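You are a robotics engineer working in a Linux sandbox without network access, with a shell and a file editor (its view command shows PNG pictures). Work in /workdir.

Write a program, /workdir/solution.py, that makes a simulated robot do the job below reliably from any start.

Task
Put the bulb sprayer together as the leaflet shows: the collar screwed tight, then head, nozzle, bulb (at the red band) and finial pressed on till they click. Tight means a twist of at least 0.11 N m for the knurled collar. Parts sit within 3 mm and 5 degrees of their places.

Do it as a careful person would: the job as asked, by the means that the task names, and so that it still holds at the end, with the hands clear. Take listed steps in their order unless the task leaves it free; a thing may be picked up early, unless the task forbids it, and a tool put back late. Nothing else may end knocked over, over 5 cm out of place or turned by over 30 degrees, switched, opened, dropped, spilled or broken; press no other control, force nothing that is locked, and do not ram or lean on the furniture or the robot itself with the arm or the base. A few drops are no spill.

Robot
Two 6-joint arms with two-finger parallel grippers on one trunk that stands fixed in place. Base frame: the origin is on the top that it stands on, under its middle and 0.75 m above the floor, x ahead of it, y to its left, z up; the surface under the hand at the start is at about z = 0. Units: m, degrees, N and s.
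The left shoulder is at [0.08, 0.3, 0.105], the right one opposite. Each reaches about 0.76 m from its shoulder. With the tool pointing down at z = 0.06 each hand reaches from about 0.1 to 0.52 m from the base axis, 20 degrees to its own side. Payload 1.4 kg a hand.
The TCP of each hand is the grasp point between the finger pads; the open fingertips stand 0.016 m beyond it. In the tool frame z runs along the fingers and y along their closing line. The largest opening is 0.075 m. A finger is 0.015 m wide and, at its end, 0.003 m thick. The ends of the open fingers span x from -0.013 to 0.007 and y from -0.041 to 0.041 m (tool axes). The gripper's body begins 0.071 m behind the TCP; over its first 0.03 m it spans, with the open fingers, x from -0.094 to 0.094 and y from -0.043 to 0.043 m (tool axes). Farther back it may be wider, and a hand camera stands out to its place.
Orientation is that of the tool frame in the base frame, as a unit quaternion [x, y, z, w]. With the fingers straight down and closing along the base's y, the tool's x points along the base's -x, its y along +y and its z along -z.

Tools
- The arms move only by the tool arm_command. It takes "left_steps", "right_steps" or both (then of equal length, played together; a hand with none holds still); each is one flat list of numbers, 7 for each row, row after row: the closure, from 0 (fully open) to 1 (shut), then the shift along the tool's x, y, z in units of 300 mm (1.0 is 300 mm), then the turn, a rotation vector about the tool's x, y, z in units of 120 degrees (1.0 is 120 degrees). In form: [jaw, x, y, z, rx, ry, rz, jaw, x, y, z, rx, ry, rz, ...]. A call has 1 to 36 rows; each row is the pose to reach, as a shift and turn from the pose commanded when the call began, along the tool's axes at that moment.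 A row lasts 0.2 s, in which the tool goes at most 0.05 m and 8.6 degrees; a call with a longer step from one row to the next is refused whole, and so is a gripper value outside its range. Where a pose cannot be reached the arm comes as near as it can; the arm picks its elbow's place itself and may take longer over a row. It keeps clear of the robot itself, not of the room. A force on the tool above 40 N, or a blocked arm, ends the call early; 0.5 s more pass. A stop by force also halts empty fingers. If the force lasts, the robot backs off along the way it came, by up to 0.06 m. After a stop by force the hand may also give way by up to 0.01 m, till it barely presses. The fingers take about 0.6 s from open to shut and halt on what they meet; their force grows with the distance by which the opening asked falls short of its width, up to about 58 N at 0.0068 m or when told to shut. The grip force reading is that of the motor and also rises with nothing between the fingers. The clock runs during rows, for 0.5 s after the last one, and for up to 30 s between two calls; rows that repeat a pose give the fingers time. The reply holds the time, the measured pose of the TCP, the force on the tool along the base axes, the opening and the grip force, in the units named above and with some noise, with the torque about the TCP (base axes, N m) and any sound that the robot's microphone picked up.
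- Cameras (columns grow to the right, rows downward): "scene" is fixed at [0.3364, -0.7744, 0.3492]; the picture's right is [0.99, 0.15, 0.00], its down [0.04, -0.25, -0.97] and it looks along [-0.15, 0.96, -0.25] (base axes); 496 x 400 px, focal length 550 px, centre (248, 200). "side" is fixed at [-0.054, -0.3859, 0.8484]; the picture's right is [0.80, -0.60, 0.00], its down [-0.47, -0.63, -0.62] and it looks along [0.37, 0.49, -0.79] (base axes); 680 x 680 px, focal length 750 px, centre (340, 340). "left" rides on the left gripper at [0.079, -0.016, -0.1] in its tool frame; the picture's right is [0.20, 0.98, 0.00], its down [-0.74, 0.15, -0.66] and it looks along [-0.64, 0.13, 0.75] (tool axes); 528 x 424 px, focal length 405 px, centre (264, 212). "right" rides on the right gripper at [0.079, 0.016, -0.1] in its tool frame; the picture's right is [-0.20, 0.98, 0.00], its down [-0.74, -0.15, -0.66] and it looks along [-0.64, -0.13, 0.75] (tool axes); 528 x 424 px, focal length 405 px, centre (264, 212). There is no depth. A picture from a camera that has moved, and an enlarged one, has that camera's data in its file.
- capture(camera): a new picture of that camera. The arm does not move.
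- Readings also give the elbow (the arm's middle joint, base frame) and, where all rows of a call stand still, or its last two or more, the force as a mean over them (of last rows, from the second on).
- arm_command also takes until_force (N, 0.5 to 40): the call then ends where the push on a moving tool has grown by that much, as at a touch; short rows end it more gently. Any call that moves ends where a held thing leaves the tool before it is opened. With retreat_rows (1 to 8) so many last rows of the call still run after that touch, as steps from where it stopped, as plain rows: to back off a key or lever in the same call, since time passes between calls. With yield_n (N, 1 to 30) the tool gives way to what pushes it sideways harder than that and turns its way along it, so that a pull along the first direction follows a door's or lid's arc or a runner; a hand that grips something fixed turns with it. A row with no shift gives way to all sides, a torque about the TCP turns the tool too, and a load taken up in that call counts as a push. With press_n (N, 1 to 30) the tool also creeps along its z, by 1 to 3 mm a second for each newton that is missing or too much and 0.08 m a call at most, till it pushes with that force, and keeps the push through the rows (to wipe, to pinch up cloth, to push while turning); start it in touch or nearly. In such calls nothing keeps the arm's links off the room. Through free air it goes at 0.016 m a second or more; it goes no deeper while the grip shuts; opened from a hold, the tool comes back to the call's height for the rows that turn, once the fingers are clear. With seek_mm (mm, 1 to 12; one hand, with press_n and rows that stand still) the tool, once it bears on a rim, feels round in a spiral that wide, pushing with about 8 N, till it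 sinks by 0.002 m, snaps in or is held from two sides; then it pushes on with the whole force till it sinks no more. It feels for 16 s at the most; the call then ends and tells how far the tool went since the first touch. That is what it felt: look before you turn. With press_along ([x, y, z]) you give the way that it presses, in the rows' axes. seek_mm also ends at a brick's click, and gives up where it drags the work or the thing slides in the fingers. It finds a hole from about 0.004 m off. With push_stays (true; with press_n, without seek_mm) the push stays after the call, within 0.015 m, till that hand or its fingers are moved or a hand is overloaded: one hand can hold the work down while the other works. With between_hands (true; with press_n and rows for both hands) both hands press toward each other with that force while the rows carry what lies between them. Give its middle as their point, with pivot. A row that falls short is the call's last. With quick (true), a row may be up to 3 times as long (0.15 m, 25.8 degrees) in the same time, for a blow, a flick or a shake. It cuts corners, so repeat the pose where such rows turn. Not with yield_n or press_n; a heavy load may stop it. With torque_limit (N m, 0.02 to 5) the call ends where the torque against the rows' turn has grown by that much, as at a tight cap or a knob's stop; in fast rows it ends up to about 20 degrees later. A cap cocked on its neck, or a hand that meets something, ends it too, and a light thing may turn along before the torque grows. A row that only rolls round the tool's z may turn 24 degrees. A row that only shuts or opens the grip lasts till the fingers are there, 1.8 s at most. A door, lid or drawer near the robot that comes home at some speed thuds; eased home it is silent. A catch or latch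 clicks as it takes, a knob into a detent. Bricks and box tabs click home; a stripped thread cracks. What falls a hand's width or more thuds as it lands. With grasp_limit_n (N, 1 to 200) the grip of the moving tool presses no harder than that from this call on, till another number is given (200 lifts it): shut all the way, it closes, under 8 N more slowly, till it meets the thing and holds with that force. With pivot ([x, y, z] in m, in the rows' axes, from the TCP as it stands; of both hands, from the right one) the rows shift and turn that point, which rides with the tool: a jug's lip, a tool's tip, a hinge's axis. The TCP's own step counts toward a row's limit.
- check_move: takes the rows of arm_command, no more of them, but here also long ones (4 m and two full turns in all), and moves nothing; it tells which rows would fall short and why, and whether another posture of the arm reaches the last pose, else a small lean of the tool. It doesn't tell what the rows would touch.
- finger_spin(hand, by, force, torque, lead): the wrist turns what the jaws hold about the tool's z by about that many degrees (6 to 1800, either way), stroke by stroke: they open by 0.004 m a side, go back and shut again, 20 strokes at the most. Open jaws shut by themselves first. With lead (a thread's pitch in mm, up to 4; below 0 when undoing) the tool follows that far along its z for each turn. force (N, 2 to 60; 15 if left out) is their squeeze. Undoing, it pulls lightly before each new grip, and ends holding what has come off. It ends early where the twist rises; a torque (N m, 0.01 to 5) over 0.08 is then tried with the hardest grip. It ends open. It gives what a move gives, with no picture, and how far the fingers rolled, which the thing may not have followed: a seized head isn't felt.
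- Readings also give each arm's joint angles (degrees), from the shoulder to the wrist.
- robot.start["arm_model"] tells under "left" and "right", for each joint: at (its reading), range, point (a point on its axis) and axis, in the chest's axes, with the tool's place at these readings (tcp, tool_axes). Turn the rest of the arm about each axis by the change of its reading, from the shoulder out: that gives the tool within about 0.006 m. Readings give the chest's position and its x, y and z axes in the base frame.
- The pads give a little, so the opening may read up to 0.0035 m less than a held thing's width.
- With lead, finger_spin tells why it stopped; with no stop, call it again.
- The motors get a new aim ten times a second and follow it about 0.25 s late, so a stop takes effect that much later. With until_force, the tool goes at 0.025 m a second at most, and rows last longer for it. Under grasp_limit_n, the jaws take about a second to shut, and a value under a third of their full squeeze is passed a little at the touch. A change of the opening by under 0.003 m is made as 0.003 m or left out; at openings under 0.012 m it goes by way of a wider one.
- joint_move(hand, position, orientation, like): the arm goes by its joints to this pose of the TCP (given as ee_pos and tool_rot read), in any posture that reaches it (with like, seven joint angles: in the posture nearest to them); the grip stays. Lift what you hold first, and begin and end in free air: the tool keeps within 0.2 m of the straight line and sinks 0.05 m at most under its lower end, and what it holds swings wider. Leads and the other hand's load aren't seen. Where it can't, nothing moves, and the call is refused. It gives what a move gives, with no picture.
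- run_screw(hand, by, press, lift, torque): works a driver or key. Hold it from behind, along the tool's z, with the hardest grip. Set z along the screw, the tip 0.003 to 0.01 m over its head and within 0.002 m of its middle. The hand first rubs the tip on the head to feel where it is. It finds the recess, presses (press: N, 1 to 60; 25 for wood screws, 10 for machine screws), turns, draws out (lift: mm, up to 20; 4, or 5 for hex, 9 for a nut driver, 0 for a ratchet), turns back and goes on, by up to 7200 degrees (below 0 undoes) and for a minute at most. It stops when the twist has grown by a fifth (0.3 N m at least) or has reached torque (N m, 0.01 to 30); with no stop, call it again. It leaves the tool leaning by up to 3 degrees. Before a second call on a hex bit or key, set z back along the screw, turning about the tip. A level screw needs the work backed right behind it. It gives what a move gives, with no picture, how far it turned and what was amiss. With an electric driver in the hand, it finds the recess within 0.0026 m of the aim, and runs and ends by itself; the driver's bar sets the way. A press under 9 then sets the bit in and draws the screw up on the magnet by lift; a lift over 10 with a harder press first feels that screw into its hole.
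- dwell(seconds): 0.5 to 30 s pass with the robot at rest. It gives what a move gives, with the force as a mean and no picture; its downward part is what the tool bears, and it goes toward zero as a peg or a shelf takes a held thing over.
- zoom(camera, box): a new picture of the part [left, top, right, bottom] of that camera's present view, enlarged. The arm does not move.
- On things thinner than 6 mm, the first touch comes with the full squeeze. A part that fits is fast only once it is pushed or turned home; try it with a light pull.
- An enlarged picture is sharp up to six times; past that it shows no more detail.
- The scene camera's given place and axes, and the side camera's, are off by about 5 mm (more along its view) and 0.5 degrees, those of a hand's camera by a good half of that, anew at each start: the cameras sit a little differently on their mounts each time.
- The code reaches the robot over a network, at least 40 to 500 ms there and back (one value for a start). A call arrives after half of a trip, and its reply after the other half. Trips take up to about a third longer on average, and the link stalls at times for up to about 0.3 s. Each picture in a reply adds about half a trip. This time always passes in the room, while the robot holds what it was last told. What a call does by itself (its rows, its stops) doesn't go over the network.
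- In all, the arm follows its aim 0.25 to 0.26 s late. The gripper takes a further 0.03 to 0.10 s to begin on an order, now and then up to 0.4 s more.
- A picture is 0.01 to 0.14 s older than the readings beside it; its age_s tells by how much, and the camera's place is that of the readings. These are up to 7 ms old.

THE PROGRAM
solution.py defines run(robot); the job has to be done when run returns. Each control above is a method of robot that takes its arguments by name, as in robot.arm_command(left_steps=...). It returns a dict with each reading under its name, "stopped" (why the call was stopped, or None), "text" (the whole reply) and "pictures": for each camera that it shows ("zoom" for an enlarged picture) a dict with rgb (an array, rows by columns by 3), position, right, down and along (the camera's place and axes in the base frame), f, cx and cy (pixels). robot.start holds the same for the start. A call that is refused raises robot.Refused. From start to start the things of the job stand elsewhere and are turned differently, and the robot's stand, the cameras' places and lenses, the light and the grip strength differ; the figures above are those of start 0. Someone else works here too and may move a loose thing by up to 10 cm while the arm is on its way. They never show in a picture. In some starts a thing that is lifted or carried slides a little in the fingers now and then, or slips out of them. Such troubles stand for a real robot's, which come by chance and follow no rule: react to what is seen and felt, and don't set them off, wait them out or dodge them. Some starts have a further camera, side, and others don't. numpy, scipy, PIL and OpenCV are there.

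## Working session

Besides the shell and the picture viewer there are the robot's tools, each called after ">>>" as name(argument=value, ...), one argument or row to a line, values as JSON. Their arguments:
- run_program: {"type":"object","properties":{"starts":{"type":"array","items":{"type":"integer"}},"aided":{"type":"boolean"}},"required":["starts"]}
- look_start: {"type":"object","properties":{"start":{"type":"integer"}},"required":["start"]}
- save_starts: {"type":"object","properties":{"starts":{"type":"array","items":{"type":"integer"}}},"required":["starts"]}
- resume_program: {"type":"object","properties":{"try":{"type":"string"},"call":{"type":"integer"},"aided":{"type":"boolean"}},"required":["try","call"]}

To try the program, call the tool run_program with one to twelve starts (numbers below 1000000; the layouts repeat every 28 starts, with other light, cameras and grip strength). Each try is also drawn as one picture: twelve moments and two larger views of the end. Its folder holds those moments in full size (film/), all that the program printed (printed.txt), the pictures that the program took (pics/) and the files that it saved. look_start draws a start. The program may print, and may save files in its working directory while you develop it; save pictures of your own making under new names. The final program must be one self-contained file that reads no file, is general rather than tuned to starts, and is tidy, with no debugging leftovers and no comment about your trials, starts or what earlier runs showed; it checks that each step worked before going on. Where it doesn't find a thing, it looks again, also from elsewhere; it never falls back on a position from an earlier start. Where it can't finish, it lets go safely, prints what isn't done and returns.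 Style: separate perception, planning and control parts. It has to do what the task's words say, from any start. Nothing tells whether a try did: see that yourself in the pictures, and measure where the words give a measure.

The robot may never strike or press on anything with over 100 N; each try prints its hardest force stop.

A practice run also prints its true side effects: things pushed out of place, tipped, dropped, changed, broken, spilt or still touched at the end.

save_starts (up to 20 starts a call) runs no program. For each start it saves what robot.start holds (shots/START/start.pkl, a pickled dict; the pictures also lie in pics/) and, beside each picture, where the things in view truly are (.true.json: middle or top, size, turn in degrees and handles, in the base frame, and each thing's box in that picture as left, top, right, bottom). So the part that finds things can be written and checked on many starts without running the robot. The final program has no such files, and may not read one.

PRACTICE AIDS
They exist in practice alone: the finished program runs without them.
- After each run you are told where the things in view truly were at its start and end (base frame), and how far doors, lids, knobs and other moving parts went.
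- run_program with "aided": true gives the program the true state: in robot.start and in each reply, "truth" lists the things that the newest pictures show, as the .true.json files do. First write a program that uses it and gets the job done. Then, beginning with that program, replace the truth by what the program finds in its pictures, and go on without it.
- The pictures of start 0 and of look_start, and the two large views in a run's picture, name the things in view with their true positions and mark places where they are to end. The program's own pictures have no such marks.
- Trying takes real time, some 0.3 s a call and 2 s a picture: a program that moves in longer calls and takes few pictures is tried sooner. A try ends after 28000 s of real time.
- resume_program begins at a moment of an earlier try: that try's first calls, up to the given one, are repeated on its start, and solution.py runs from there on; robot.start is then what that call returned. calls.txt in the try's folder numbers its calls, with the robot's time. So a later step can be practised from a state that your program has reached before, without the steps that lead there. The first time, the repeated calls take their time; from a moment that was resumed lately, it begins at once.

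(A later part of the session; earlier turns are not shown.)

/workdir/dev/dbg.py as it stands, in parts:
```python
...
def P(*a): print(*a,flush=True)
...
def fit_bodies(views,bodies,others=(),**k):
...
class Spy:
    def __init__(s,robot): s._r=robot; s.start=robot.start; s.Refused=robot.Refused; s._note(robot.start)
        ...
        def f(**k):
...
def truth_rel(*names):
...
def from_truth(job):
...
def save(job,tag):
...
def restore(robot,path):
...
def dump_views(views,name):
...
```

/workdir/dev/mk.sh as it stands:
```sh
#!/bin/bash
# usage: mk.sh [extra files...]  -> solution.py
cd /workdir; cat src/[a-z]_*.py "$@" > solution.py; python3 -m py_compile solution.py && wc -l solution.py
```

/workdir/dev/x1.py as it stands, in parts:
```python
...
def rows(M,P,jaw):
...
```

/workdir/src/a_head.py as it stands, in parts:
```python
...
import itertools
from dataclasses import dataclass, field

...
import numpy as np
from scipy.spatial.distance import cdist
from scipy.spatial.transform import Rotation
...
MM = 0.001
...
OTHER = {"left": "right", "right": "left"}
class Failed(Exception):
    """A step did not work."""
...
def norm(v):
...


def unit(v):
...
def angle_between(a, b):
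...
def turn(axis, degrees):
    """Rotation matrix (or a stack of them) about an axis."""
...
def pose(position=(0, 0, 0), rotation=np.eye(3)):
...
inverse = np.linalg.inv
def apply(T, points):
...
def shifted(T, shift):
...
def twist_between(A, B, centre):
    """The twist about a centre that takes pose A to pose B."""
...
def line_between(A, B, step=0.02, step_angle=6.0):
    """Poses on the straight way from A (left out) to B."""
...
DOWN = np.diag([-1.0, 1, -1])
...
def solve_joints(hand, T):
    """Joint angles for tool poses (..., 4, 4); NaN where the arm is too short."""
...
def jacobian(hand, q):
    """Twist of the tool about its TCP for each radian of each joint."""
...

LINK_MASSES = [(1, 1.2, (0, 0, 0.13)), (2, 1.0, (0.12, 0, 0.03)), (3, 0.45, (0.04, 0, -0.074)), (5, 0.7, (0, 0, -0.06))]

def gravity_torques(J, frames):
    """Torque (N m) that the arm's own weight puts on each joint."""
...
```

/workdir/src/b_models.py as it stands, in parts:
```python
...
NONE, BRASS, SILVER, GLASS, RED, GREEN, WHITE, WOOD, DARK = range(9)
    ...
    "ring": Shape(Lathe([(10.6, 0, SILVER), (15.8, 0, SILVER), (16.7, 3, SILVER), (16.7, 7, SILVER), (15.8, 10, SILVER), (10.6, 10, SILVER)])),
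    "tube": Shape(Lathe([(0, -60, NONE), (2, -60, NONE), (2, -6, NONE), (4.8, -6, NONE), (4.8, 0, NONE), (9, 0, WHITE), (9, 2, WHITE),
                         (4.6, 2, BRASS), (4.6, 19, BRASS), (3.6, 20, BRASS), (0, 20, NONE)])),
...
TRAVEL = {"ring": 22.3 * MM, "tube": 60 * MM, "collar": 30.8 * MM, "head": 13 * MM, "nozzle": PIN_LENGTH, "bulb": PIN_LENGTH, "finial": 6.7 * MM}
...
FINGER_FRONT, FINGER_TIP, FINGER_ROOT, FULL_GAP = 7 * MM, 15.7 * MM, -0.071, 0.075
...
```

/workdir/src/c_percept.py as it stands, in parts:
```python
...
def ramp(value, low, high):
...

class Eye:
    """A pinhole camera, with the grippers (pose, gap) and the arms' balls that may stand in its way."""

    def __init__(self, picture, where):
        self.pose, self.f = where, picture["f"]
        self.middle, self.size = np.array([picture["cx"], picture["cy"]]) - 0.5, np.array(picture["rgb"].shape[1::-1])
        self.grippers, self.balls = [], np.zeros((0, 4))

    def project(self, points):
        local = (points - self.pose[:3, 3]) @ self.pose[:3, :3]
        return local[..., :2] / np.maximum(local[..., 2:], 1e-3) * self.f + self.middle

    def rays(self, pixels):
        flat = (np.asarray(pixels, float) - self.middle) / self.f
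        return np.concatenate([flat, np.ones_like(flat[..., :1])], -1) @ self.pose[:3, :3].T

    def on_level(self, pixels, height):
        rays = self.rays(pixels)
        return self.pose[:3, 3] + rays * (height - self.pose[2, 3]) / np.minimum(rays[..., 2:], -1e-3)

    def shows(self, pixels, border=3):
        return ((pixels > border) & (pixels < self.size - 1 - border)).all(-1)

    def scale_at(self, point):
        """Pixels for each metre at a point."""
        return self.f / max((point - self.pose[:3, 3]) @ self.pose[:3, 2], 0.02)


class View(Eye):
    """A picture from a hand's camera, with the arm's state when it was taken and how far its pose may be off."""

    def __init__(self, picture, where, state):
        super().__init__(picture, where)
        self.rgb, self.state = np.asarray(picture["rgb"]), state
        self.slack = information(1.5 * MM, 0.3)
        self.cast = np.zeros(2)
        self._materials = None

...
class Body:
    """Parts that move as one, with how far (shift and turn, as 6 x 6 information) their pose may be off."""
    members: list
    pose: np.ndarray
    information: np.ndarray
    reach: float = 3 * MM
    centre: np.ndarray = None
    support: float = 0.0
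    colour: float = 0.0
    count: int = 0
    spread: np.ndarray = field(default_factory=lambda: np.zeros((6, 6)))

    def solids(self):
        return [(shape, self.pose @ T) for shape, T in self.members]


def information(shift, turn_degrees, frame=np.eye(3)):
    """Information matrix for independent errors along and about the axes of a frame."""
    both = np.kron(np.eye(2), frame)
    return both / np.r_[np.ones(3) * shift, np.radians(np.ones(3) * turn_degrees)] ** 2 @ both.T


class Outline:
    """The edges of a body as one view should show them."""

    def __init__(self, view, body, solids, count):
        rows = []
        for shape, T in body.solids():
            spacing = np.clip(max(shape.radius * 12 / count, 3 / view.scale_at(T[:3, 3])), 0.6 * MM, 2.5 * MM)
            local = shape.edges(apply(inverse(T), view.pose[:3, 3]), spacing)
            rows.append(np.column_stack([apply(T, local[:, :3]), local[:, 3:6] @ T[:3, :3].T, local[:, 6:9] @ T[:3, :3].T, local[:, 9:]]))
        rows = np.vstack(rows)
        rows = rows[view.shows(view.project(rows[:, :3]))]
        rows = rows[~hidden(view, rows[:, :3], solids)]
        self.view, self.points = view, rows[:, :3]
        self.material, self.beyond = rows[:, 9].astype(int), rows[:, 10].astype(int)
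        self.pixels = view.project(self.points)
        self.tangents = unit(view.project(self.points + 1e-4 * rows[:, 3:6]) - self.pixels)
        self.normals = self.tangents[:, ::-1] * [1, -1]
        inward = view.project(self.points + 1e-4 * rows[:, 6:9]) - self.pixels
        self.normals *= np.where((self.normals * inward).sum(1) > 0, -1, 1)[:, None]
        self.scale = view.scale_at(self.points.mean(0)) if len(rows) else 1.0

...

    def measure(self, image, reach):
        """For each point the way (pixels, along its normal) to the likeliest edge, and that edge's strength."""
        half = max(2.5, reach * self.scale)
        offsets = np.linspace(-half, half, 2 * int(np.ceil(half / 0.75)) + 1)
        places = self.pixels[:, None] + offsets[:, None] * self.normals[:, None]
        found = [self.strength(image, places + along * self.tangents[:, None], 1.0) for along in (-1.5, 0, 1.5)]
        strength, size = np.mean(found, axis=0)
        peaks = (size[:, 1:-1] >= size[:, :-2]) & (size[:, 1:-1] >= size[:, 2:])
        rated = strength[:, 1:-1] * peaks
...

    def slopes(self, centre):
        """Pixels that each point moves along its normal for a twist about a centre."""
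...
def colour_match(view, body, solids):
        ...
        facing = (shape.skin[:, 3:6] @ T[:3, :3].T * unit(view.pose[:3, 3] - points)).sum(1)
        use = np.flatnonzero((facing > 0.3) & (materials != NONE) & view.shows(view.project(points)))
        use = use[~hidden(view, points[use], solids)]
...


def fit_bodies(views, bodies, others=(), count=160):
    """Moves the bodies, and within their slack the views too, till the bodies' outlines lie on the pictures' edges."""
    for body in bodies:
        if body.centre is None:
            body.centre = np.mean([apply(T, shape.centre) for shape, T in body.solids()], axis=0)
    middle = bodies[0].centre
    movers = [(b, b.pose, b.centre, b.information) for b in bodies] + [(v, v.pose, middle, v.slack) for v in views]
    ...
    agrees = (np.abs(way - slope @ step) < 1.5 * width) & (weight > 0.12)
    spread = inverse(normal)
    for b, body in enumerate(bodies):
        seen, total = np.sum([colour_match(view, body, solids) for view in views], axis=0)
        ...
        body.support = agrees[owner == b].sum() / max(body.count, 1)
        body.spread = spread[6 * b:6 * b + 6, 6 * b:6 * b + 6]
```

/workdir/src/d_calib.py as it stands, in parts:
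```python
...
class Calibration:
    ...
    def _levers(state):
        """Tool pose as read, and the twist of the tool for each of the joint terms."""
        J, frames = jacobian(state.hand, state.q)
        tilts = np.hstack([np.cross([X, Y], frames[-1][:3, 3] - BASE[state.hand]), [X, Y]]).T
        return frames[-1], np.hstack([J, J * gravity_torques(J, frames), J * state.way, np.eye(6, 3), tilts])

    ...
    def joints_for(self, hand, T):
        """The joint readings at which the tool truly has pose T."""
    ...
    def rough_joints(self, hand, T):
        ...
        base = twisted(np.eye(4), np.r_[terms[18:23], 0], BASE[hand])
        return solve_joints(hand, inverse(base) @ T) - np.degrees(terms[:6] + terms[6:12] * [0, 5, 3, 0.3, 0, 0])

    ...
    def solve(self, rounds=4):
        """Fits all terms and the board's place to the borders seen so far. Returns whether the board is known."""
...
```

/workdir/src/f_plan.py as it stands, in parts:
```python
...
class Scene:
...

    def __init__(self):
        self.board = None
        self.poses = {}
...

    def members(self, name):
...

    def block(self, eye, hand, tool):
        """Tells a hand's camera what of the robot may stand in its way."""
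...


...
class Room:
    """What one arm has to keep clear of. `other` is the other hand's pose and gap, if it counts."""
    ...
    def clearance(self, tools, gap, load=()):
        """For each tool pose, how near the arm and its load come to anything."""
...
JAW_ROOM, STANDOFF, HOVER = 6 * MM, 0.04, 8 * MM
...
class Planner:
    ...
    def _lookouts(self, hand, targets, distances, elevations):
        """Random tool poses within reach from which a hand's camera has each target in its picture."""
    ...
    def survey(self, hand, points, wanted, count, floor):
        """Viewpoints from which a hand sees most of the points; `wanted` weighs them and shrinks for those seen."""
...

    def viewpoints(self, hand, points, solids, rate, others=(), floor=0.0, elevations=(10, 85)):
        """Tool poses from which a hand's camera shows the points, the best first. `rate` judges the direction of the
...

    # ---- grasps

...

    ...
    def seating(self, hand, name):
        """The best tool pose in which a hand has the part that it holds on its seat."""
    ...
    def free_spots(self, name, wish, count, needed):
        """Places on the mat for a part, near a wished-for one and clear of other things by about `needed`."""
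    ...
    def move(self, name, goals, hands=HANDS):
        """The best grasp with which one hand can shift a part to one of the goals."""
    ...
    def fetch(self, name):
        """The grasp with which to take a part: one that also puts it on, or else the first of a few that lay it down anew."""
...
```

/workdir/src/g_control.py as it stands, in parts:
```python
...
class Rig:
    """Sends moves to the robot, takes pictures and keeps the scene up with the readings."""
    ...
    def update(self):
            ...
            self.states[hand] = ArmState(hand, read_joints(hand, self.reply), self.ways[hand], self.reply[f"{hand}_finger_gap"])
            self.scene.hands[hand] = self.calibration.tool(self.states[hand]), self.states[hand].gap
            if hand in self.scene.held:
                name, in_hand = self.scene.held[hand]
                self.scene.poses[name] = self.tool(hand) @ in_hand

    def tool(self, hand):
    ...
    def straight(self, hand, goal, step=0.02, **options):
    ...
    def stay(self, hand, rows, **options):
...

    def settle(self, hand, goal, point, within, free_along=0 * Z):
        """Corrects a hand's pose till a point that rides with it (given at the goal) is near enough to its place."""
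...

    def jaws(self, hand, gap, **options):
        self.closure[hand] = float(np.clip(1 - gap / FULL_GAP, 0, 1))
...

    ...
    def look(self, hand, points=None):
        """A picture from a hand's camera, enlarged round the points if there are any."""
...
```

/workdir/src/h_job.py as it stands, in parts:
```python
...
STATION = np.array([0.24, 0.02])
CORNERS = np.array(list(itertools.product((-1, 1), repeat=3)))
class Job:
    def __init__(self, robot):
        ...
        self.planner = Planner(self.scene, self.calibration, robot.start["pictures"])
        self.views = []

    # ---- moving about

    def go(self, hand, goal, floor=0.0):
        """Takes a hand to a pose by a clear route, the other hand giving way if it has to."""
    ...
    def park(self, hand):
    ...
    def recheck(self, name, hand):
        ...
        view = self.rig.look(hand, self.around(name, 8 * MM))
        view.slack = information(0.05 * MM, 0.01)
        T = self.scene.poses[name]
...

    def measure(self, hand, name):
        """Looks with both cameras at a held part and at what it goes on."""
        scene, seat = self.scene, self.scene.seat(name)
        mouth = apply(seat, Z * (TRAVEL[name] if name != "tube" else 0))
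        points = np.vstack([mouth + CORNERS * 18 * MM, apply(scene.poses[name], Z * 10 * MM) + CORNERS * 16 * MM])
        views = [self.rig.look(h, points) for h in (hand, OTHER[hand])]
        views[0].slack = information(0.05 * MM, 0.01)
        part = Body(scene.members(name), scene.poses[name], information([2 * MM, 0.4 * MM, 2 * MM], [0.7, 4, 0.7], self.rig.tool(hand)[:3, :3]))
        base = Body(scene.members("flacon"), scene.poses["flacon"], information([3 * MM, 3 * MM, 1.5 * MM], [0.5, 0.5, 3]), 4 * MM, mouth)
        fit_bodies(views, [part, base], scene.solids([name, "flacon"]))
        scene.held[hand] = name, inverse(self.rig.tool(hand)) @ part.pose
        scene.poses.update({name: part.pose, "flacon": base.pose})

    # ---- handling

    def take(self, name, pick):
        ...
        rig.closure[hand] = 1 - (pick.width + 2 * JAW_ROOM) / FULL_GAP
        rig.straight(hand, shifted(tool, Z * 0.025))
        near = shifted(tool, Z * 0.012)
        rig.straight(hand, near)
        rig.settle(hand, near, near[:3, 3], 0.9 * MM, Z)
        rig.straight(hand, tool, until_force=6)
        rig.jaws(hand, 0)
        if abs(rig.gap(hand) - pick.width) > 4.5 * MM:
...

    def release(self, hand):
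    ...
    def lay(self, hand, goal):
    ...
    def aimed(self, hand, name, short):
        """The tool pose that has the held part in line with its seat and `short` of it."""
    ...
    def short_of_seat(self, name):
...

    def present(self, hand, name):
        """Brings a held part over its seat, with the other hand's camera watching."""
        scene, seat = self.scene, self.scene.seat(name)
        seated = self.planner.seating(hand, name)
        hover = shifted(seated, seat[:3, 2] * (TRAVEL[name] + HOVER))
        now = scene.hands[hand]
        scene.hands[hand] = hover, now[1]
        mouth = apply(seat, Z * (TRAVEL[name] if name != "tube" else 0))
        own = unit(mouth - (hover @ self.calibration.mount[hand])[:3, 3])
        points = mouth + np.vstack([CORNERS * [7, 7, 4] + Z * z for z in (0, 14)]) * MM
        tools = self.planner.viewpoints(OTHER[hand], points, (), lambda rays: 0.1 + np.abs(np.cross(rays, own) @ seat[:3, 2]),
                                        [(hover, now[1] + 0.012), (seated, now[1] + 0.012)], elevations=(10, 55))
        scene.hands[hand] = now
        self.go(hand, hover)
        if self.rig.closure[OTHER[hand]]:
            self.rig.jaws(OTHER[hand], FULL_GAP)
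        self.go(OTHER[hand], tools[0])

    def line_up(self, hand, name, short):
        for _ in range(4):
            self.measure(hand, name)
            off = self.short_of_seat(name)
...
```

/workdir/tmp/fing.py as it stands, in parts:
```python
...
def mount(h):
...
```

```bash
cd /workdir && python3 - <<'E'
s=open('src/a_head.py').read()
s=s.replace("(3, 0.45, (0.04, 0, -0.074)), (5, 0.7, (0, 0, -0.06))]","(3, 0.45, (0.017, 0, -0.074)), (5, 0.7, (-0.005, 0, -0.06))]")
s=s.replace("from scipy.spatial.distance","from scipy.linalg import block_diag\nfrom scipy.spatial.distance")
open('src/a_head.py','w').write(s)
s=open('src/d_calib.py').read()
a=s.index("    MEAN = "); b=s.index("    def __init__(self):\n        self.terms")
s=s[:a]+'''    MEAN = np.r_[np.radians([0] * 6 + [0, 0.055, 0.11, 0.33, 0.43, 0.15] + [0.06, 0.33, 0.14, 0.1, 0.2, 0.08]),
                 0, 0, -1.2 * MM, np.radians([0, -1]), -0.85 * MM, 0, 0.15 * MM, np.radians([0, -0.22, -0.05])]
    SIGMA = np.r_[np.radians([1.3] * 6 + [1e-3, 0.03, 0.06, 0.15, 0.35, 0.4] + [0.05, 0.15, 0.02, 0.1, 0.1, 0.08]),
                  [2.5 * MM] * 3, np.radians([0.3, 0.4]), [0.25 * MM] * 3, np.radians([0.15] * 3)]

'''+s[b:]
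s=s.replace('''        """Tool pose as read, and the twist of the tool for each of the joint terms."""
        J, frames = jacobian(state.hand, state.q)
''','''        """Tool pose as read, and the twist of the tool for each of the joint terms. A link lies on the side of
        its play to which its weight pulls it; with little weight on it, it trails the way that it last turned."""
        J, frames = jacobian(state.hand, state.q)
        load = gravity_torques(J, frames) + [0, 0.3, 0, 0, 0, 0]
        side = np.tanh((load - state.way * [1, 0.1, 0.1, 0.01, 0.03, 0.01]) / [0.3, 0.15, 0.1, 0.06, 0.12, 0.03])
''').replace("np.hstack([J, J * gravity_torques(J, frames), J * state.way, np.eye(6, 3), tilts])","np.hstack([J, J * load, J * side, np.eye(6, 3), tilts])")
s=s.replace("np.degrees(terms[:6] + terms[6:12] * [0, 5, 3, 0.3, 0, 0])","np.degrees(terms[:6] + terms[6:12] * [0, 5, 3, 0.3, 0, 0] + terms[12:18] * [0, 1, 1, 0, 0, 0])")
open('src/d_calib.py','w').write(s)
s=open('src/b_models.py').read()
s=s.replace("[(0, -60, NONE), (2, -60, NONE), (2, -6, NONE), (4.8, -6, NONE), (4.8, 0, NONE),","[(0, -60, NONE), (1.8, -60, WHITE), (1.8, -6, NONE), (4.8, -6, NONE), (4.8, 0, NONE),")
open('src/b_models.py','w').write(s)
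s=open('src/c_percept.py').read()
s=s.replace('''        self.grippers, self.balls = [], np.zeros((0, 4))
''','''        self.grippers, self.balls = [], np.zeros((0, 4))
        self.slack = LOOSE
''').replace("        self.slack = information(1.5 * MM, 0.3)\n","")
a=s.index("def information("); b=s.index("class Outline"); info=s[a:b]; s=s[:a]+s[b:]
s=s.replace("class Eye:",info+'''# How far a camera may be off: the one whose arm is the measure for the moment, and any other.
FIRM, LOOSE = information(0.05 * MM, 0.01), information(1.5 * MM, 0.3)


class Eye:''')
s=s.replace('''"""A pinhole camera, with the grippers (pose, gap) and the arms' balls that may stand in its way."""''','''"""A pinhole camera, with how far its pose may be off and the grippers (pose, gap) and arms that may stand in its way."""''')
s=s.replace(''', with the arm's state when it was taken and how far its pose may be off."""''',''', with the arm's state when it was taken."""''')
s=s.replace('''    """Parts that move as one, with how far (shift and turn, as 6 x 6 information) their pose may be off."""''','''    """Parts that move as one, with how far (shift and turn, as 6 x 6 information) their pose may be off, how far to
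    search for them, and the centre and extent of the region that matters. A fit fills in the rest."""''')
s=s.replace("    centre: np.ndarray = None\n","    centre: np.ndarray = None\n    extent: float = np.inf\n")
s=s.replace('''    spread: np.ndarray = field(default_factory=lambda: np.zeros((6, 6)))

''','''
    def __post_init__(self):
        if self.centre is None:
            self.centre = np.mean([apply(T, shape.centre) for shape, T in self.solids()], axis=0)

''')
s=s.replace('''    for body in bodies:
        if body.centre is None:
            body.centre = np.mean([apply(T, shape.centre) for shape, T in body.solids()], axis=0)
''','')
s=s.replace("    spread = inverse(normal)\n","").replace("        body.spread = spread[6 * b:6 * b + 6, 6 * b:6 * b + 6]\n","")
s=s.replace("rows = rows[view.shows(view.project(rows[:, :3]))]","rows = rows[view.shows(view.project(rows[:, :3])) & (norm(rows[:, :3] - body.centre) < body.extent)]")
s=s.replace("(materials != NONE) & view.shows(view.project(points)))","(materials != NONE) & view.shows(view.project(points)) & (norm(points - body.centre) < body.extent))")
s=s.replace("max(shape.radius * 12 / count,","max(min(shape.radius, body.extent) * 12 / count,")
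s+='''

def doubt(eyes, bodies, count=60):
    """The covariance that a fit from these eyes would leave of the shift between two bodies with a common centre."""
    normal = block_diag(*[body.information for body in bodies], *[eye.slack for eye in eyes])
    solids = [solid for body in bodies for solid in body.solids()]
    for (b, body), (v, eye) in itertools.product(enumerate(bodies), enumerate(eyes, 2)):
        outline = Outline(eye, body, solids, count)
        slope = np.zeros((len(outline.points), len(normal)))
        slope[:, 6 * b:6 * b + 6] = outline.slopes(body.centre)
        slope[:, 6 * v:6 * v + 6] = -slope[:, 6 * b:6 * b + 6]
        normal += slope.T @ slope
    between = np.eye(3, len(normal)) - np.eye(3, len(normal), 6)
    return between @ np.linalg.solve(normal, between.T)
'''
open('src/c_percept.py','w').write(s)
s=open('src/a_head.py').read(); s=s.replace("from dataclasses import dataclass, field","from dataclasses import dataclass"); open('src/a_head.py','w').write(s)

s=open('src/f_plan.py').read()
a=s.index("    def viewpoints("); b=s.index("    # ---- grasps")
s=s[:a]+'''    def viewpoints(self, hand, point, rate, others=(), floor=0.0, elevations=(10, 85)):
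        """Tool poses, clear of the poses that the other hand has or will take, from which a hand's camera
        has a point in its picture. The best by `rate` (of the view's direction) and by nearness come first."""
        tools = self._lookouts(hand, np.tile(point, (5000, 1)), (0.15, 0.36), elevations)
        rays = point - (tools @ self.calibration.mount[hand])[:, :3, 3]
        swing = np.abs(solve_joints(hand, tools) - solve_joints(hand, self.scene.hands[hand][0])).max(1)
        tools = tools[np.argsort(-rate(unit(rays)) * (1 - 0.6 * norm(rays) - swing / 1500))[:300]]
        for other in others or [self.scene.hands[OTHER[hand]]]:
            tools = tools[Room(self.scene, hand, other, floor=floor).clearance(tools, FULL_GAP) > 0.022] if len(tools) else tools
        return tools

    def watch(self, hand, name, seated):
        """Poses from which the other hand's camera best helps to line a held part up with its seat."""
        seat, gap = self.scene.seat(name), self.scene.hands[hand][1]
        near, hover = (shifted(seated, seat[:3, 2] * (TRAVEL[name] + way)) for way in (2 * MM, HOVER))
        ahead = self.imagining(hand, near)
        bodies, own = ahead.scene.mating(hand, name), ahead.eye(hand, near)
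        own.slack = FIRM
        ray = unit(bodies[0].centre - own.pose[:3, 3])
        tools = self.viewpoints(OTHER[hand], bodies[0].centre, lambda rays: ramp(np.abs(np.cross(rays, ray) @ seat[:3, 2]), -0.1, 0.4),
                                [(T, gap + 2 * JAW_ROOM) for T in (hover, seated)], elevations=(10, 55))[:40]
        doubts = [doubt([own, ahead.eye(OTHER[hand], tool)], bodies) for tool in tools]
        return tools[np.argsort([np.trace(D) - 0.8 * seat[:3, 2] @ D @ seat[:3, 2] for D in doubts])[:5]]

    def imagining(self, hand, tool):
        """A planner for the scene with a hand, and what it holds, at another pose."""
        other, scene = copy.copy(self), copy.copy(self.scene)
        other.scene, scene.hands, scene.poses = scene, dict(scene.hands), dict(scene.poses)
        scene.put(hand, tool, scene.hands[hand][1])
        return other

'''+s[b:]
s=s.replace('''    def block(self, eye''','''    def put(self, hand, tool, gap):
        self.hands[hand] = tool, gap
        if hand in self.held:
            name, in_hand = self.held[hand]
            self.poses[name] = tool @ in_hand

    def mating(self, hand, name):
        """A held part and the flacon as bodies to fit, about the place where they meet."""
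        mouth = apply(self.seat(name), Z * (0 if name == "tube" else TRAVEL[name]))
        in_jaws = information([2.5 * MM, 0.6 * MM, 2.5 * MM], [0.8, 4, 0.8], self.hands[hand][0][:3, :3])
        return [Body(self.members(name), self.poses[name], in_jaws, 4 * MM, mouth, 0.09 if name == "tube" else 0.045),
                Body(self.members("flacon"), self.poses["flacon"], information([3 * MM, 3 * MM, 1.5 * MM], [0.5, 0.5, 3]), 5 * MM, mouth, 0.026)]

    def block(self, eye''')
open('src/f_plan.py','w').write(s)

s=open('src/g_control.py').read()
s=s.replace('''            self.scene.hands[hand] = self.calibration.tool(self.states[hand]), self.states[hand].gap
            if hand in self.scene.held:
                name, in_hand = self.scene.held[hand]
                self.scene.poses[name] = self.tool(hand) @ in_hand
''','''            self.scene.put(hand, self.calibration.tool(self.states[hand]), self.states[hand].gap)
''')
a=s.index("    def settle("); b=s.index("    def jaws(")
s=s[:a]+'''    def approach(self, hand, goal, point, axis, within, tries=5):
        """Brings a hand to a pose against an axis, anew till a point that rides with it (given at the goal) is on its
        line. Coming in the same way each time leaves the joints' friction as it will be on the way further in."""
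        for _ in range(tries):
            lead = shifted(goal, axis * 4 * MM)
            self.follow(hand, [*line_between(self.tool(hand), lead), lead, shifted(goal, axis * 2 * MM), goal])
            off = twist_between(goal, self.tool(hand), point)[:3]
            if norm(np.cross(off, axis)) < within and abs(off @ axis) < 1.2 * MM:
                return

    def press(self, hand, way, force, rows, **options):
        """Pushes along a direction with a force, for so many rows."""
        return self.stay(hand, rows, press_n=force, press_along=(way @ self.tool(hand)[:3, :3]).tolist(), **options)

'''+s[b:]
open('src/g_control.py','w').write(s)

s=open('src/h_job.py').read()
s=s.replace("view.slack = information(0.05 * MM, 0.01)","view.slack = FIRM")
a=s.index("    def measure("); b=s.index("    # ---- handling")
s=s[:a]+'''    def measure(self, hand, name):
        """Looks with both cameras at a held part and at what it goes on."""
        scene = self.scene
        part, base = scene.mating(hand, name)
        points = np.vstack([base.centre + CORNERS * 17 * MM, apply(part.pose, Z * 10 * MM) + CORNERS * 15 * MM])
        own, other = (self.rig.look(h, points) for h in (hand, OTHER[hand]))
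        own.slack, read = FIRM, other.pose
        other.pose = self.askew @ read
        fit_bodies([own, other], [part, base], scene.solids([name, "flacon"]))
        self.askew = other.pose @ inverse(read)
        scene.held[hand] = name, inverse(self.rig.tool(hand)) @ part.pose
        scene.poses.update({name: part.pose, "flacon": base.pose})

'''+s[b:]
s=s.replace("        self.views = []\n","        self.views = []\n        self.askew = np.eye(4)\n")
s=s.replace('''        rig.straight(hand, shifted(tool, Z * 0.025))
        near = shifted(tool, Z * 0.012)
        rig.straight(hand, near)
        rig.settle(hand, near, near[:3, 3], 0.9 * MM, Z)
        rig.straight(hand, tool, until_force=6)
''','''        near = shifted(tool, Z * 0.012)
        rig.straight(hand, shifted(tool, Z * 0.025))
        rig.approach(hand, near, near[:3, 3], Z, 1 * MM, 3)
        rig.straight(hand, tool, until_force=8)
''')
a=s.index("    def present("); 
s=s[:a]+'''    def present(self, hand, name):
        """Brings a held part over its seat, with the other hand's camera watching."""
        other, seated = OTHER[hand], self.planner.seating(hand, name)
        if self.rig.closure[other]:
            self.rig.jaws(other, FULL_GAP)
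        self.go(hand, shifted(seated, self.scene.seat(name)[:3, 2] * (TRAVEL[name] + HOVER)))
        routes = (self.planner.route(other, tool, FULL_GAP) for tool in self.planner.watch(hand, name, seated))
        route = next((route for route in routes if route is not None), None)
        if route is None or self.rig.follow(other, route):
            raise Failed(f"the {other} hand has no view of the {name}'s seat")
        self.askew = np.eye(4)

    def line_up(self, hand, name, short):
        self.measure(hand, name)
        for _ in range(4):
            seat = self.scene.seat(name)
            self.rig.approach(hand, self.aimed(hand, name, short), apply(seat, Z * short), seat[:3, 2], 0.5 * MM)
            self.measure(hand, name)
            if norm(self.short_of_seat(name)[:2]) < 0.6 * MM and angle_between(self.scene.poses[name][:3, 2], self.scene.seat(name)[:3, 2]) < 1.5:
                return
'''
open('src/h_job.py','w').write(s)
E
rm tmp/lines.pkl; python3 tmp/c1.py
cat >> dev/dbg.py <<'E'
_approach=Rig.approach
def approach(self,hand,goal,point,axis,within,tries=5):
    offs=[]; f=self.follow
    def follow(h,t,**k):
        r=f(h,t,**k); offs.append(twist_between(goal,self.tool(hand),point)[:3]*1000); return r
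    self.follow=follow
    try: _approach(self,hand,goal,point,axis,within,tries)
    finally: del self.follow
    P('  approach',*offs)
Rig.approach=approach
def off(job,n): P('  off',n,job.short_of_seat(n)*1000,'angle %.1f'%angle_between(job.scene.poses[n][:3,2],job.scene.seat(n)[:3,2]))
E
cat > dev/x2.py <<'E'
def run(robot):
    robot=Spy(robot); job=Job(robot); sc,rig,pl=job.scene,job.rig,job.planner
    job.survey(); P('board',job.calibration.board*[1000,1000,1],job.calibration.misfit,len(job.calibration.sights)); dump_views(job.views,'survey.pkl')
    from_truth(job); save(job,'survey')
    for k in range(3):
        spot=pl.free_spots('flacon',STATION,1,0.02)[0]; F=sc.poses['flacon']
        p=pl.move('flacon',[(0,pose(spot,turn(Z,a)@F[:3,:3])) for a in (-45,45)])
        try: job.take('flacon',p); break
        except Failed as e:
            P(e); keep=dict(sc.poses); rig.look(p.hand); job.park(p.hand); rig.look(p.hand); rig.robot.capture(camera='scene'); from_truth(job); sc.poses.update({n:T for n,T in keep.items() if n!='flacon'})
    job.lay(p.hand,p.lay); save(job,'flacon')
    for n in ['ring','tube','collar']:
        p=pl.fetch(n); P(n,p.hand); job.take(n,p); h=p.hand
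        if n=='tube': rig.straight(h,shifted(rig.tool(h),Z*(TRAVEL[n]+HOVER)))
        job.present(h,n); job.line_up(h,n,TRAVEL[n]+3*MM); off(job,n); save(job,n+'_lined')
        if n!='collar': rig.straight(h,job.aimed(h,n,8*MM),step=0.005,until_force=8); off(job,n)
        rig.press(h,-Z,3,15); off(job,n)
        job.measure(h,n); off(job,n); truth_rel(n)
        if n=='collar': save(job,'collar_on'); break
        job.release(h); del sc.poses[n]; sc.fitted.append(n); save(job,n)
E
dev/mk.sh dev/dbg.py dev/x2.py
```

```text
3 left 73 test px median 0.8 p90 2.2 max 19.8
3 right 69 test px median 0.6 p90 1.3 max 4.1
12 left 80 test px median 0.8 p90 1.8 max 2.5
12 right 76 test px median 0.8 p90 1.6 max 13.4
22 left 70 test px median 1.0 p90 2.5 max 7.5
22 right 68 test px median 0.8 p90 2.3 max 7.2
16 left 73 test px median 0.6 p90 1.2 max 5.6
16 right 76 test px median 0.7 p90 2.2 max 6.4
1645 solution.py
```

>>> run_program(
  starts=[9],
  aided=true,
)

```text
start 9: the program ran to its end; ended at 266 s after 146 calls; force stops 0; side effects: at collar is still touched; picture: runs/014_start9/film.png
truly, at the start (base frame, m): cut glass flacon middle [0.258, -0.027, 0.048], turned -38.0 degrees; fluted neck ring middle [0.313, 0.264, 0.014], turned -101.0 degrees; dip tube middle [0.308, 0.22, 0.052], turned -90.0 degrees; knurled collar middle [0.34, 0.147, 0.017], turned -18.0 degrees; spray head middle [0.2, -0.138, 0.017], turned -112.0 degrees; spray nozzle middle [0.218, -0.211, 0.023], turned 167.0 degrees; netted bulb middle [0.328, -0.184, 0.029], turned 92.0 degrees; enamel finial middle [0.261, 0.182, 0.017], turned -80.0 degrees; sprayer leaflet middle [0.533, 0.013, 0.133], turned -87.0 degrees; sprayer kit board middle [0.263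, 0.0, 0.036], turned -90.0 degrees
truly, at the end (base frame, m): cut glass flacon middle [0.242, 0.019, 0.048], turned 7.0 degrees; fluted neck ring middle [0.243, 0.02, 0.07], turned -137.0 degrees; dip tube middle [0.243, 0.019, 0.067], turned -117.0 degrees; knurled collar middle [0.243, 0.02, 0.1], turned 162.0 degrees; spray head middle [0.2, -0.138, 0.017], turned -112.0 degrees; spray nozzle middle [0.218, -0.211, 0.023], turned 167.0 degrees; netted bulb middle [0.328, -0.184, 0.029], turned 92.0 degrees; enamel finial middle [0.263, 0.183, 0.017], turned -23.0 degrees; sprayer kit board middle [0.263, 0.0, 0.036], turned -90.0 degrees; sprayer leaflet middle [0.533, 0.013, 0.133], turned -87.0 degrees
s0.57 c0.87 n99; views
  approach [ 2.9 -0.3  1.8] [-0.5  0.1  0.9]
   #100 181s arm_command {'until_force': 8} l F[0.3 0.5 2.4] T[-0.04, 0.02, -0.08] gap21.6  
  fit012 tube d[ 0.3 -0.7  0.2] a0.3 s0.67 c0.99 n135; flacon d[ 1.   2.3 -0.8] a0.4 s0.56 c0.95 n337; views [-2.4 -0.1  0.9]
  approach [-0.3 -0.4  1.5] [1.2 0.  0.3] [-0.9  1.6 -0.7] [-0.1 -0.3 -0.5]
  fit013 tube d[-0.1  0.1 -0.3] a0.3 s0.60 c0.97 n136; flacon d[-0.4 -0.8  0.6] a0.3 s0.56 c0.94 n365; views [-0.3 -0.5  0.3]
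  off tube [ 0.2 -0.1 61.6] angle 0.5
== checkpoint tube_lined call 112 real 162s
   #113 204s arm_command {'until_force': 8} l F[-0.3 -1.   2. ] T[0.04, 0.02, 0.02] gap8.4  
  off tube [ 2.2 -1.5  8.8] angle 0.2
   #114 208s arm_command {'press_n': 3, 'press_along': [0.27032536633784804, 0.02256942757065139, 0.9625044505109788]} l F[-1.   0.8  7.1] T[0.1, 0.02, 0.03] gap8.4  
  off tube [ 1.5 -0.5 -1.1] angle 0.3
  fit014 tube d[-1.   0.9  1.2] a0.7 s0.76 c1.00 n76; flacon d[0.6 1.4 0.2] a0.3 s0.46 c0.94 n302; views [0.7 1.3 0.2]
  off tube [ 0.   0.3 -0.2] angle 0.5
  TRUTH flacon [242.  19.   9.] 7.0 0 tube [ 1.  0. 58.] y-117.0 t2;
== checkpoint tube call 117 real 172s
collar left
  fit015 collar d[ 0.6  0.2 -0.2] a0.1 s0.74 c0.99 n179; views
  approach [ 0.2 -0.6 -0.1]
   #124 226s arm_command {'until_force': 8} l F[-0.6  0.3  1.9] T[-0.02, 0.09, 0.05] gap38.9  
  fit016 collar d[-1.1 -2.   1.6] a1.7 s0.55 c0.99 n233; flacon d[ 0.5 -2.3  0.8] a0.2 s0.61 c0.97 n175; views [ 3.3 -1.9  1.1]
  approach [ 0.4 -2.  -0.1] [ 0.5 -1.2  0.5] [0.6 0.5 0.4] [-0.5  0.8 -1.3] [-0.5  1.1  0.9]
  fit017 collar d[-0.4 -0.7  0.7] a0.5 s0.67 c0.97 n233; flacon d[-0.7 -0.9  1.1] a0.1 s0.60 c0.97 n155; views [ 1.8 -1.6 -0.1]
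  approach [-0.5 -0.6  0.8] [-0.6 -0.  -0.6] [ 0.8 -0.5  1.6] [-0.2  0.1 -1. ]
  fit018 collar d[-0.   0.   0.1] a0.2 s0.66 c0.96 n232; flacon d[-0.3 -0.4  0.4] a0.2 s0.67 c0.98 n144; views [ 1.  -0.6 -0.2]
  off collar [ 0.4  0.3 32.5] angle 0.4
== checkpoint collar_lined call 143 real 215s
   #144 265s arm_command {'press_n': 3, 'press_along': [0.0101831531460169, 0.005921560188156279, 0.9999306168514607]} l F[ 0.7 -0.8  2.8] T[0.04, 0.05, 0.01] gap27.0  
  off collar [ 1.2  0.1 13.9] angle 0.4
  fit019 collar d[-0.  -0.   0.1] a0.4 s0.70 c0.93 n226; flacon d[ 0.2  0.2 -0.8] a0.0 s0.75 c0.80 n48; views [-0.9  0.7 -0.3]
  off collar [ 0.8  0.  14.7] angle 0.3
  TRUTH flacon [242.  19.   9.] 7.0 0 collar [ 1.  1. 91.] y162.0 t1;
== checkpoint collar_on call 146 real 220s
```

```bash
cd /workdir && cat > tmp/fits.py <<'E'
import cv2,numpy as np,glob,sys
d=glob.glob('runs/'+sys.argv[1]+'*')[0]+'/'
ims=[cv2.imread(glob.glob(d+'fit%03d*'%int(k))[0]) for k in sys.argv[2:]]
T=[i[:,k:k+528] for i in ims for k in range(0,i.shape[1],528)]
while len(T)%4: T.append(T[0]*0)
cv2.imwrite('tmp/a.png',cv2.resize(np.vstack([np.hstack(T[i:i+4]) for i in range(0,len(T),4)]),None,fx=0.72,fy=0.72,interpolation=cv2.INTER_AREA))
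E
cut -c1-200 runs/014_start9/printed.txt | head -50
```

```text
board [262.7   1.2   0.1] 0.2067327401783177 16
  fit001 head d[-0.1 -0.2 -1.2] a1.8 s0.73 c0.71 n602; views [0.3 0.2 0.5] [-0.2 -0.6  0.4] [-0.   0.  -0.2]
  fit002 finial d[ 0.6  0.6 -1.4] a3.5 s0.73 c0.69 n212; views [0.1 0.4 0.7] [-0.3 -0.5  0.5] [-0.8 -0.9 -0.8]
== checkpoint survey call 37 real 50s
  fit003 flacon d[ 0.5  0.  -0.1] a0.1 s0.42 c0.79 n137; views
  approach [-0.1 -1.1 -0.6] [-0.5 -0.3 -0.6]
   #43 90s arm_command {'until_force': 8} l F[ 0.2 -0.1  1.5] T[0.04, 0.02, -0.03] gap31.6  
   #46 95s arm_command {'until_force': 5} l F[ 0.6 -3.2  1.5] T[0.07, 0.01, 0.02] gap19.2 STOP stopped in row 1 (left hand): the force on the tool changed by as much as was asked; the c
== checkpoint flacon call 47 real 63s
ring left
  fit004 ring d[ 0.6 -1.   0.9] a0.2 s0.48 c0.78 n220; views
  approach [ 0.   1.  -0.3] [ 0.5 -2.1  1.3] [-2.  -0.1 -0.5]
   #55 112s arm_command {'until_force': 8} l F[-4.7 -0.6 -0.7] T[0.0, -0.01, 0.0] gap45.1  
  fit005 ring d[-1.4 -1.3  2.5] a2.2 s0.36 c0.70 n271; flacon d[-0.9 -0.7 -2.5] a0.0 s0.17 c0.40 n98; views [-1.8 -0.7 -0.8]
  approach [ 0.7 -0.1  3.4] [-0.4 -0.9  2.6] [-0.4 -0.9  0.8] [-0.9 -0.7  0.1] [-0.1 -0.2  0. ]
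  fit006 ring d[-1.9 -0.2 -1.4] a1.4 s0.34 c0.67 n282; flacon d[ 0.5  0.6 -2.5] a0.1 s0.26 c0.43 n90; views [-1.1 -0.3  0.7]
  approach [-1.7 -0.6  1.3] [-2.  -0.7  1.2] [-2.  -0.8  1. ] [-1.1 -0.3  0.7] [-1.2 -0.3  0.5]
  fit007 ring d[ 0.5  0.2 -0.7] a2.4 s0.29 c0.60 n282; flacon d[-0.7 -0.9  1.9] a0.2 s0.31 c0.55 n85; views [-1.7 -0.6  1.7]
  approach [ 1.8  1.7 -1.8] [ 4.5  2.4 -7.1] [ 3.8  1.4 -1.2] [ 2.1  0.8 -0.9] [ 0.2 -1.   1.4]
  fit008 ring d[ 0.   0.3 -0.4] a0.5 s0.26 c0.64 n280; flacon d[1.5 0.8 2.2] a0.5 s0.47 c0.66 n95; views [0.1 0.9 3. ]
  approach [-0.8  0.2 -0.7] [-1.2 -0.1 -1. ] [-0.5 -0.3  1. ] [-0.2  0.3  0.1]
  fit009 ring d[-1.4 -0.6 -0.5] a2.2 s0.24 c0.60 n287; flacon d[-0.1  0.1  1.3] a0.3 s0.49 c0.55 n87; views [-0.2  0.3  1.2]
  off ring [-1.2  0.7 23.6] angle 1.9
== checkpoint ring_lined call 87 real 120s
   #88 159s arm_command {'until_force': 8} l F[ 2.6 -2.7  1.9] T[0.01, 0.07, 0.02] gap30.2  
  off ring [-0.4  1.   8.4] angle 0.6
   #89 162s arm_command {'press_n': 3, 'press_along': [-0.016318968628917727, -0.008454003769757037, 0.9998310962773411]} l F[ 2.5 -3.   7.1] T[0.02, 0.04, 0.02] gap30.2  
  off ring [-0.1  0.5 -1.4] angle 0.5
  fit010 ring d[-0.4  0.2 -1.8] a2.3 s0.28 c0.60 n120; flacon d[-1.3 -0.8  1. ] a0.2 s0.65 c0.48 n96; views [-0.6  0.2  1. ]
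  off ring [ 2.3  0.4 -4.1] angle 1.8
  TRUTH flacon [242.  19.   9.] 7.0 0 ring [ 1.  1. 61.] y-137.0 t1;
== checkpoint ring call 92 real 130s
tube left
  fit011 tube d[-0.6 -0.4  0.4] a0.3 s0.57 c0.87 n99; views
  approach [ 2.9 -0.3  1.8] [-0.5  0.1  0.9]
   #100 181s arm_command {'until_force': 8} l F[0.3 0.5 2.4] T[-0.04, 0.02, -0.08] gap21.6  
  fit012 tube d[ 0.3 -0.7  0.2] a0.3 s0.67 c0.99 n135; flacon d[ 1.   2.3 -0.8] a0.4 s0.56 c0.95 n337; views [-2.4 -0.1  0.9]
  approach [-0.3 -0.4  1.5] [1.2 0.  0.3] [-0.9  1.6 -0.7] [-0.1 -0.3 -0.5]
  fit013 tube d[-0.1  0.1 -0.3] a0.3 s0.60 c0.97 n136; flacon d[-0.4 -0.8  0.6] a0.3 s0.56 c0.94 n365; views [-0.3 -0.5  0.3]
  off tube [ 0.2 -0.1 61.6] angle 0.5
== checkpoint tube_lined call 112 real 162s
   #113 204s arm_command {'until_force': 8} l F[-0.3 -1.   2. ] T[0.04, 0.02, 0.02] gap8.4  
  off tube [ 2.2 -1.5  8.8] angle 0.2
   #114 208s arm_command {'press_n': 3, 'press_along': [0.27032536633784804, 0.02256942757065139, 0.9625044505109788]} l F[-1.   0.8  7.1] T[0.1, 0.02, 0.03] gap8.4  
  off tube [ 1.5 -0.5 -1.1] angle 0.3
  fit014 tube d[-1.   0.9  1.2] a0.7 s0.76 c1.00 n76; flacon d[0.6 1.4 0.2] a0.3 s0.46 c0.94 n302; views [0.7 1.3 0.2]
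  off tube [ 0.   0.3 -0.2] angle 0.5
  TRUTH flacon [242.  19.   9.] 7.0 0 tube [ 1.  0. 58.] y-117.0 t2;
== checkpoint tube call 117 real 172s
collar left
```

```bash
cd /workdir && python3 tmp/fits.py 014 5 7 9 10 13 18 && cat > dev/x4.py <<'E'
def run(robot):
    robot=Spy(robot); job=restore(robot,'/workdir/runs/014_start9/ck_survey.pkl'); sc,rig,pl=job.scene,job.rig,job.planner
    log=[]
    for h,T,axis in (('left',pose([0.24,0.07,0.125],turn(Z,-50)@DOWN),Z),('right',pose([0.24,-0.05,0.16],turn(Z,90)@turn(Y,-60)@turn(Z,180)@DOWN),Z),('right',pose([0.27,-0.03,0.15],turn(X,45)@DOWN),-X)):
        try: job.go(h,shifted(T,axis*0.005))
        except Failed as e: P(e); continue
        for mode in ('stair','hold','quick'):
          for rep in range(4):
            rig.straight(h,shifted(T,axis*0.01)); E=[]
            for k in range(8):
                e=(rig.tool(h)-T)[:3,3]; lat=e-axis*(e@axis)
                step={'stair':1.0,'hold':0.0 if k%4!=3 else 3.0,'quick':3.0 if k<3 else 0.3}[mode]*MM
                goal=pose(rig.tool(h)[:3,3]-0.8*lat-axis*step,T[:3,:3]); q0=rig.states[h].q; qd=job.calibration.joints_for(h,goal)-job.calibration.joints_for(h,rig.tool(h))
                rig.follow(h,[goal]); e=(rig.tool(h)-T)[:3,3]; E.append(norm(e-axis*(e@axis))*1000)
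                log.append(dict(h=h,axis=axis,mode=mode,rep=rep,k=k,e=e,q0=q0,qd=qd,q=rig.states[h].q,F=rig.reply[h+'_ft_force'],Tq=rig.reply[h+'_ft_torque']))
            P(h,mode,np.array(E))
        job.park(h)
    pickle.dump(log,open('log.pkl','wb'))
E
dev/mk.sh dev/dbg.py dev/x4.py
```

```text
1643 solution.py
```

View /workdir/tmp/a.png

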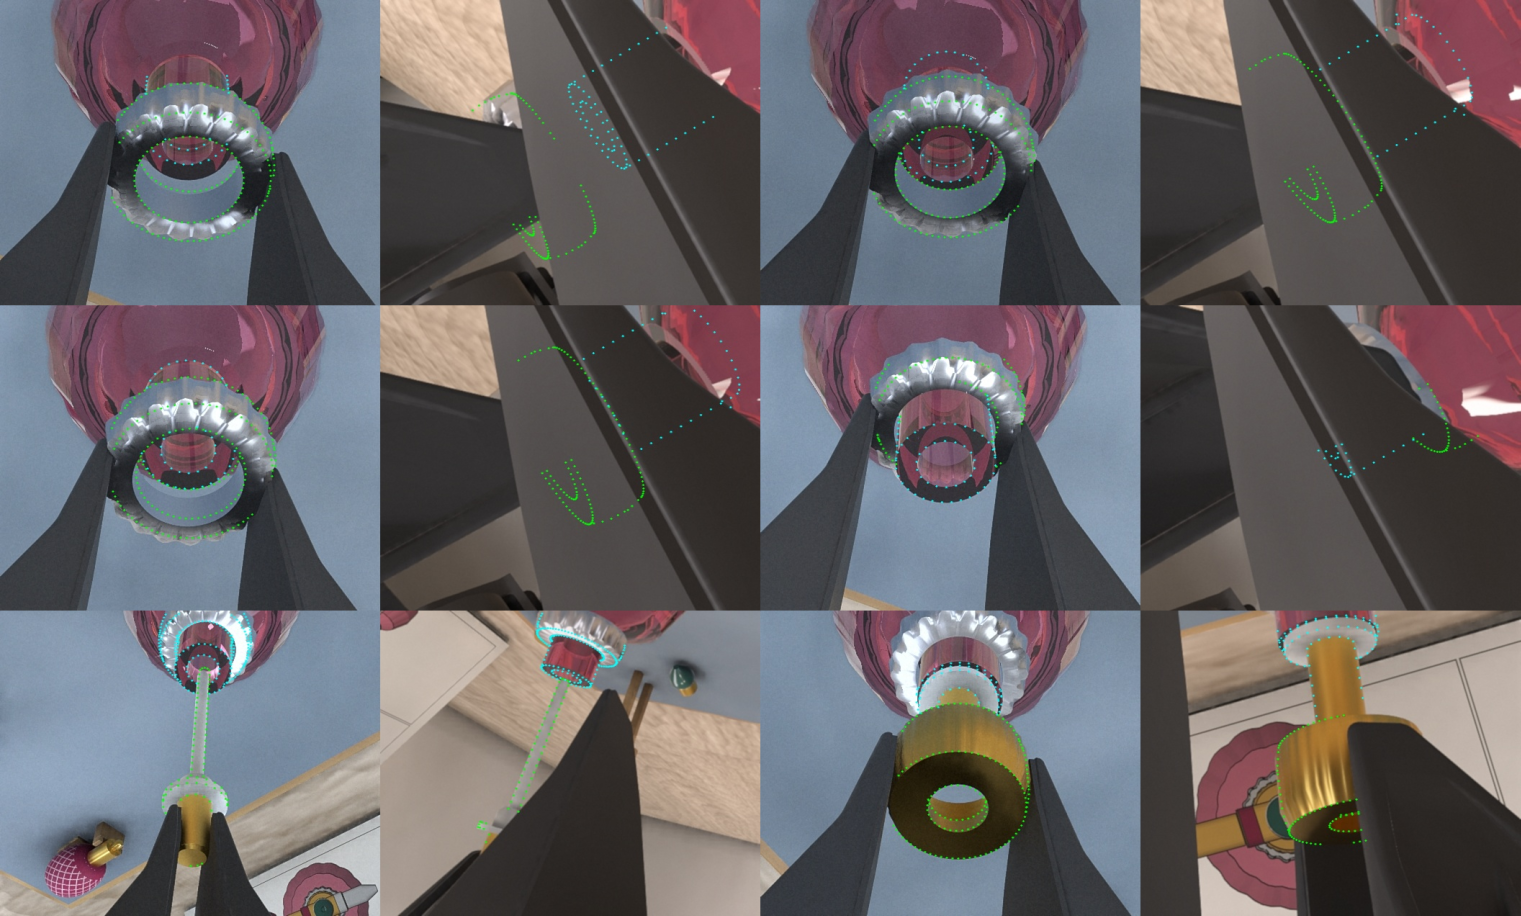

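>>> resume_program(
  try="014_start9",
  call=37,
  aided=true,
)

```text
start 9: the program ran to its end; ended at 288 s after 221 calls; force stops 0; side effects: none; picture: runs/015_start9/film.png
truly, at the start (base frame, m): cut glass flacon middle [0.258, -0.027, 0.048], turned -38.0 degrees; fluted neck ring middle [0.313, 0.264, 0.014], turned -101.0 degrees; dip tube middle [0.308, 0.22, 0.052], turned -90.0 degrees; knurled collar middle [0.34, 0.147, 0.017], turned -18.0 degrees; spray head middle [0.2, -0.138, 0.017], turned -112.0 degrees; spray nozzle middle [0.218, -0.211, 0.023], turned 167.0 degrees; netted bulb middle [0.328, -0.184, 0.029], turned 92.0 degrees; enamel finial middle [0.261, 0.182, 0.017], turned -80.0 degrees; sprayer leaflet middle [0.533, 0.013, 0.133], turned -87.0 degrees; sprayer kit board middle [0.263, 0.0, 0.036], turned -90.0 degrees
truly, at the end (base frame, m): cut glass flacon middle [0.258, -0.027, 0.048], turned -38.0 degrees; fluted neck ring middle [0.313, 0.264, 0.014], turned -101.0 degrees; dip tube middle [0.308, 0.22, 0.052], turned -90.0 degrees; knurled collar middle [0.34, 0.147, 0.017], turned -18.0 degrees; spray head middle [0.2, -0.138, 0.017], turned -112.0 degrees; spray nozzle middle [0.218, -0.211, 0.023], turned 167.0 degrees; netted bulb middle [0.328, -0.184, 0.029], turned 92.0 degrees; enamel finial middle [0.261, 0.182, 0.017], turned -80.0 degrees; sprayer leaflet middle [0.533, 0.013, 0.133], turned -87.0 degrees; sprayer kit board middle [0.263, 0.0, 0.036], turned -90.0 degrees
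left stair [0.4 1.  0.9 1.1 1.1 0.9 0.5 1.2]
left stair [0.7 2.2 1.1 0.5 0.5 0.9 0.8 0.1]
left stair [0.4 0.7 0.4 0.8 0.9 0.6 0.7 0.6]
left stair [1.  1.3 0.7 0.7 0.5 0.5 0.6 0.3]
left hold [1.  0.4 0.7 1.3 1.  0.6 1.4 0.2]
left hold [0.9 0.6 0.8 0.5 1.2 1.6 0.8 1.8]
left hold [1.1 1.2 0.5 0.8 1.5 0.7 0.4 0.7]
left hold [0.9 0.7 1.3 0.9 1.  0.5 1.  1.2]
left quick [1.1 0.8 0.4 0.4 0.2 0.7 0.5 0.8]
left quick [0.9 0.9 1.  0.9 1.3 0.9 0.6 0.6]
left quick [1.  1.5 0.5 0.6 1.1 0.6 1.8 1. ]
left quick [0.9 0.4 0.3 0.5 1.1 0.4 0.3 0.4]
   #148 184s arm_command {} r F[ 0.4 -1.9  2.5] T[-0.1, 0.02, -0.02] gap75.1  right hand out of reach, approached as far as the arm can: row 19 (row 19: joint 6 at its end (1 is at the shoulder); short by 0.005 m and 3.0 degrees)
the right hand stopped on its way: out of reach
right stair [1.4 0.9 0.9 0.4 0.7 0.4 1.3 0.7]
right stair [1.  0.4 1.  0.2 0.7 0.3 0.3 0.4]
right stair [0.9 0.6 0.8 0.7 1.4 0.8 0.1 0.7]
right stair [0.8 0.  0.5 0.1 1.  0.6 0.2 0.5]
right hold [0.7 0.6 0.5 2.  1.  1.1 1.2 0.4]
right hold [0.6 0.4 0.5 1.2 0.9 0.7 0.7 0.2]
right hold [1.  1.1 1.  0.9 1.2 0.4 0.6 0.3]
right hold [1.2 0.2 0.1 1.3 1.1 0.8 0.6 0.5]
right quick [1.6 1.8 0.4 1.2 0.6 0.7 0.5 1.2]
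right quick [0.3 1.1 0.6 0.5 1.  0.5 0.6 0.6]
right quick [0.9 1.9 1.2 0.8 0.4 0.1 0.3 1.2]
right quick [0.5 1.7 0.8 0.7 1.1 0.8 1.3 0.5]
```

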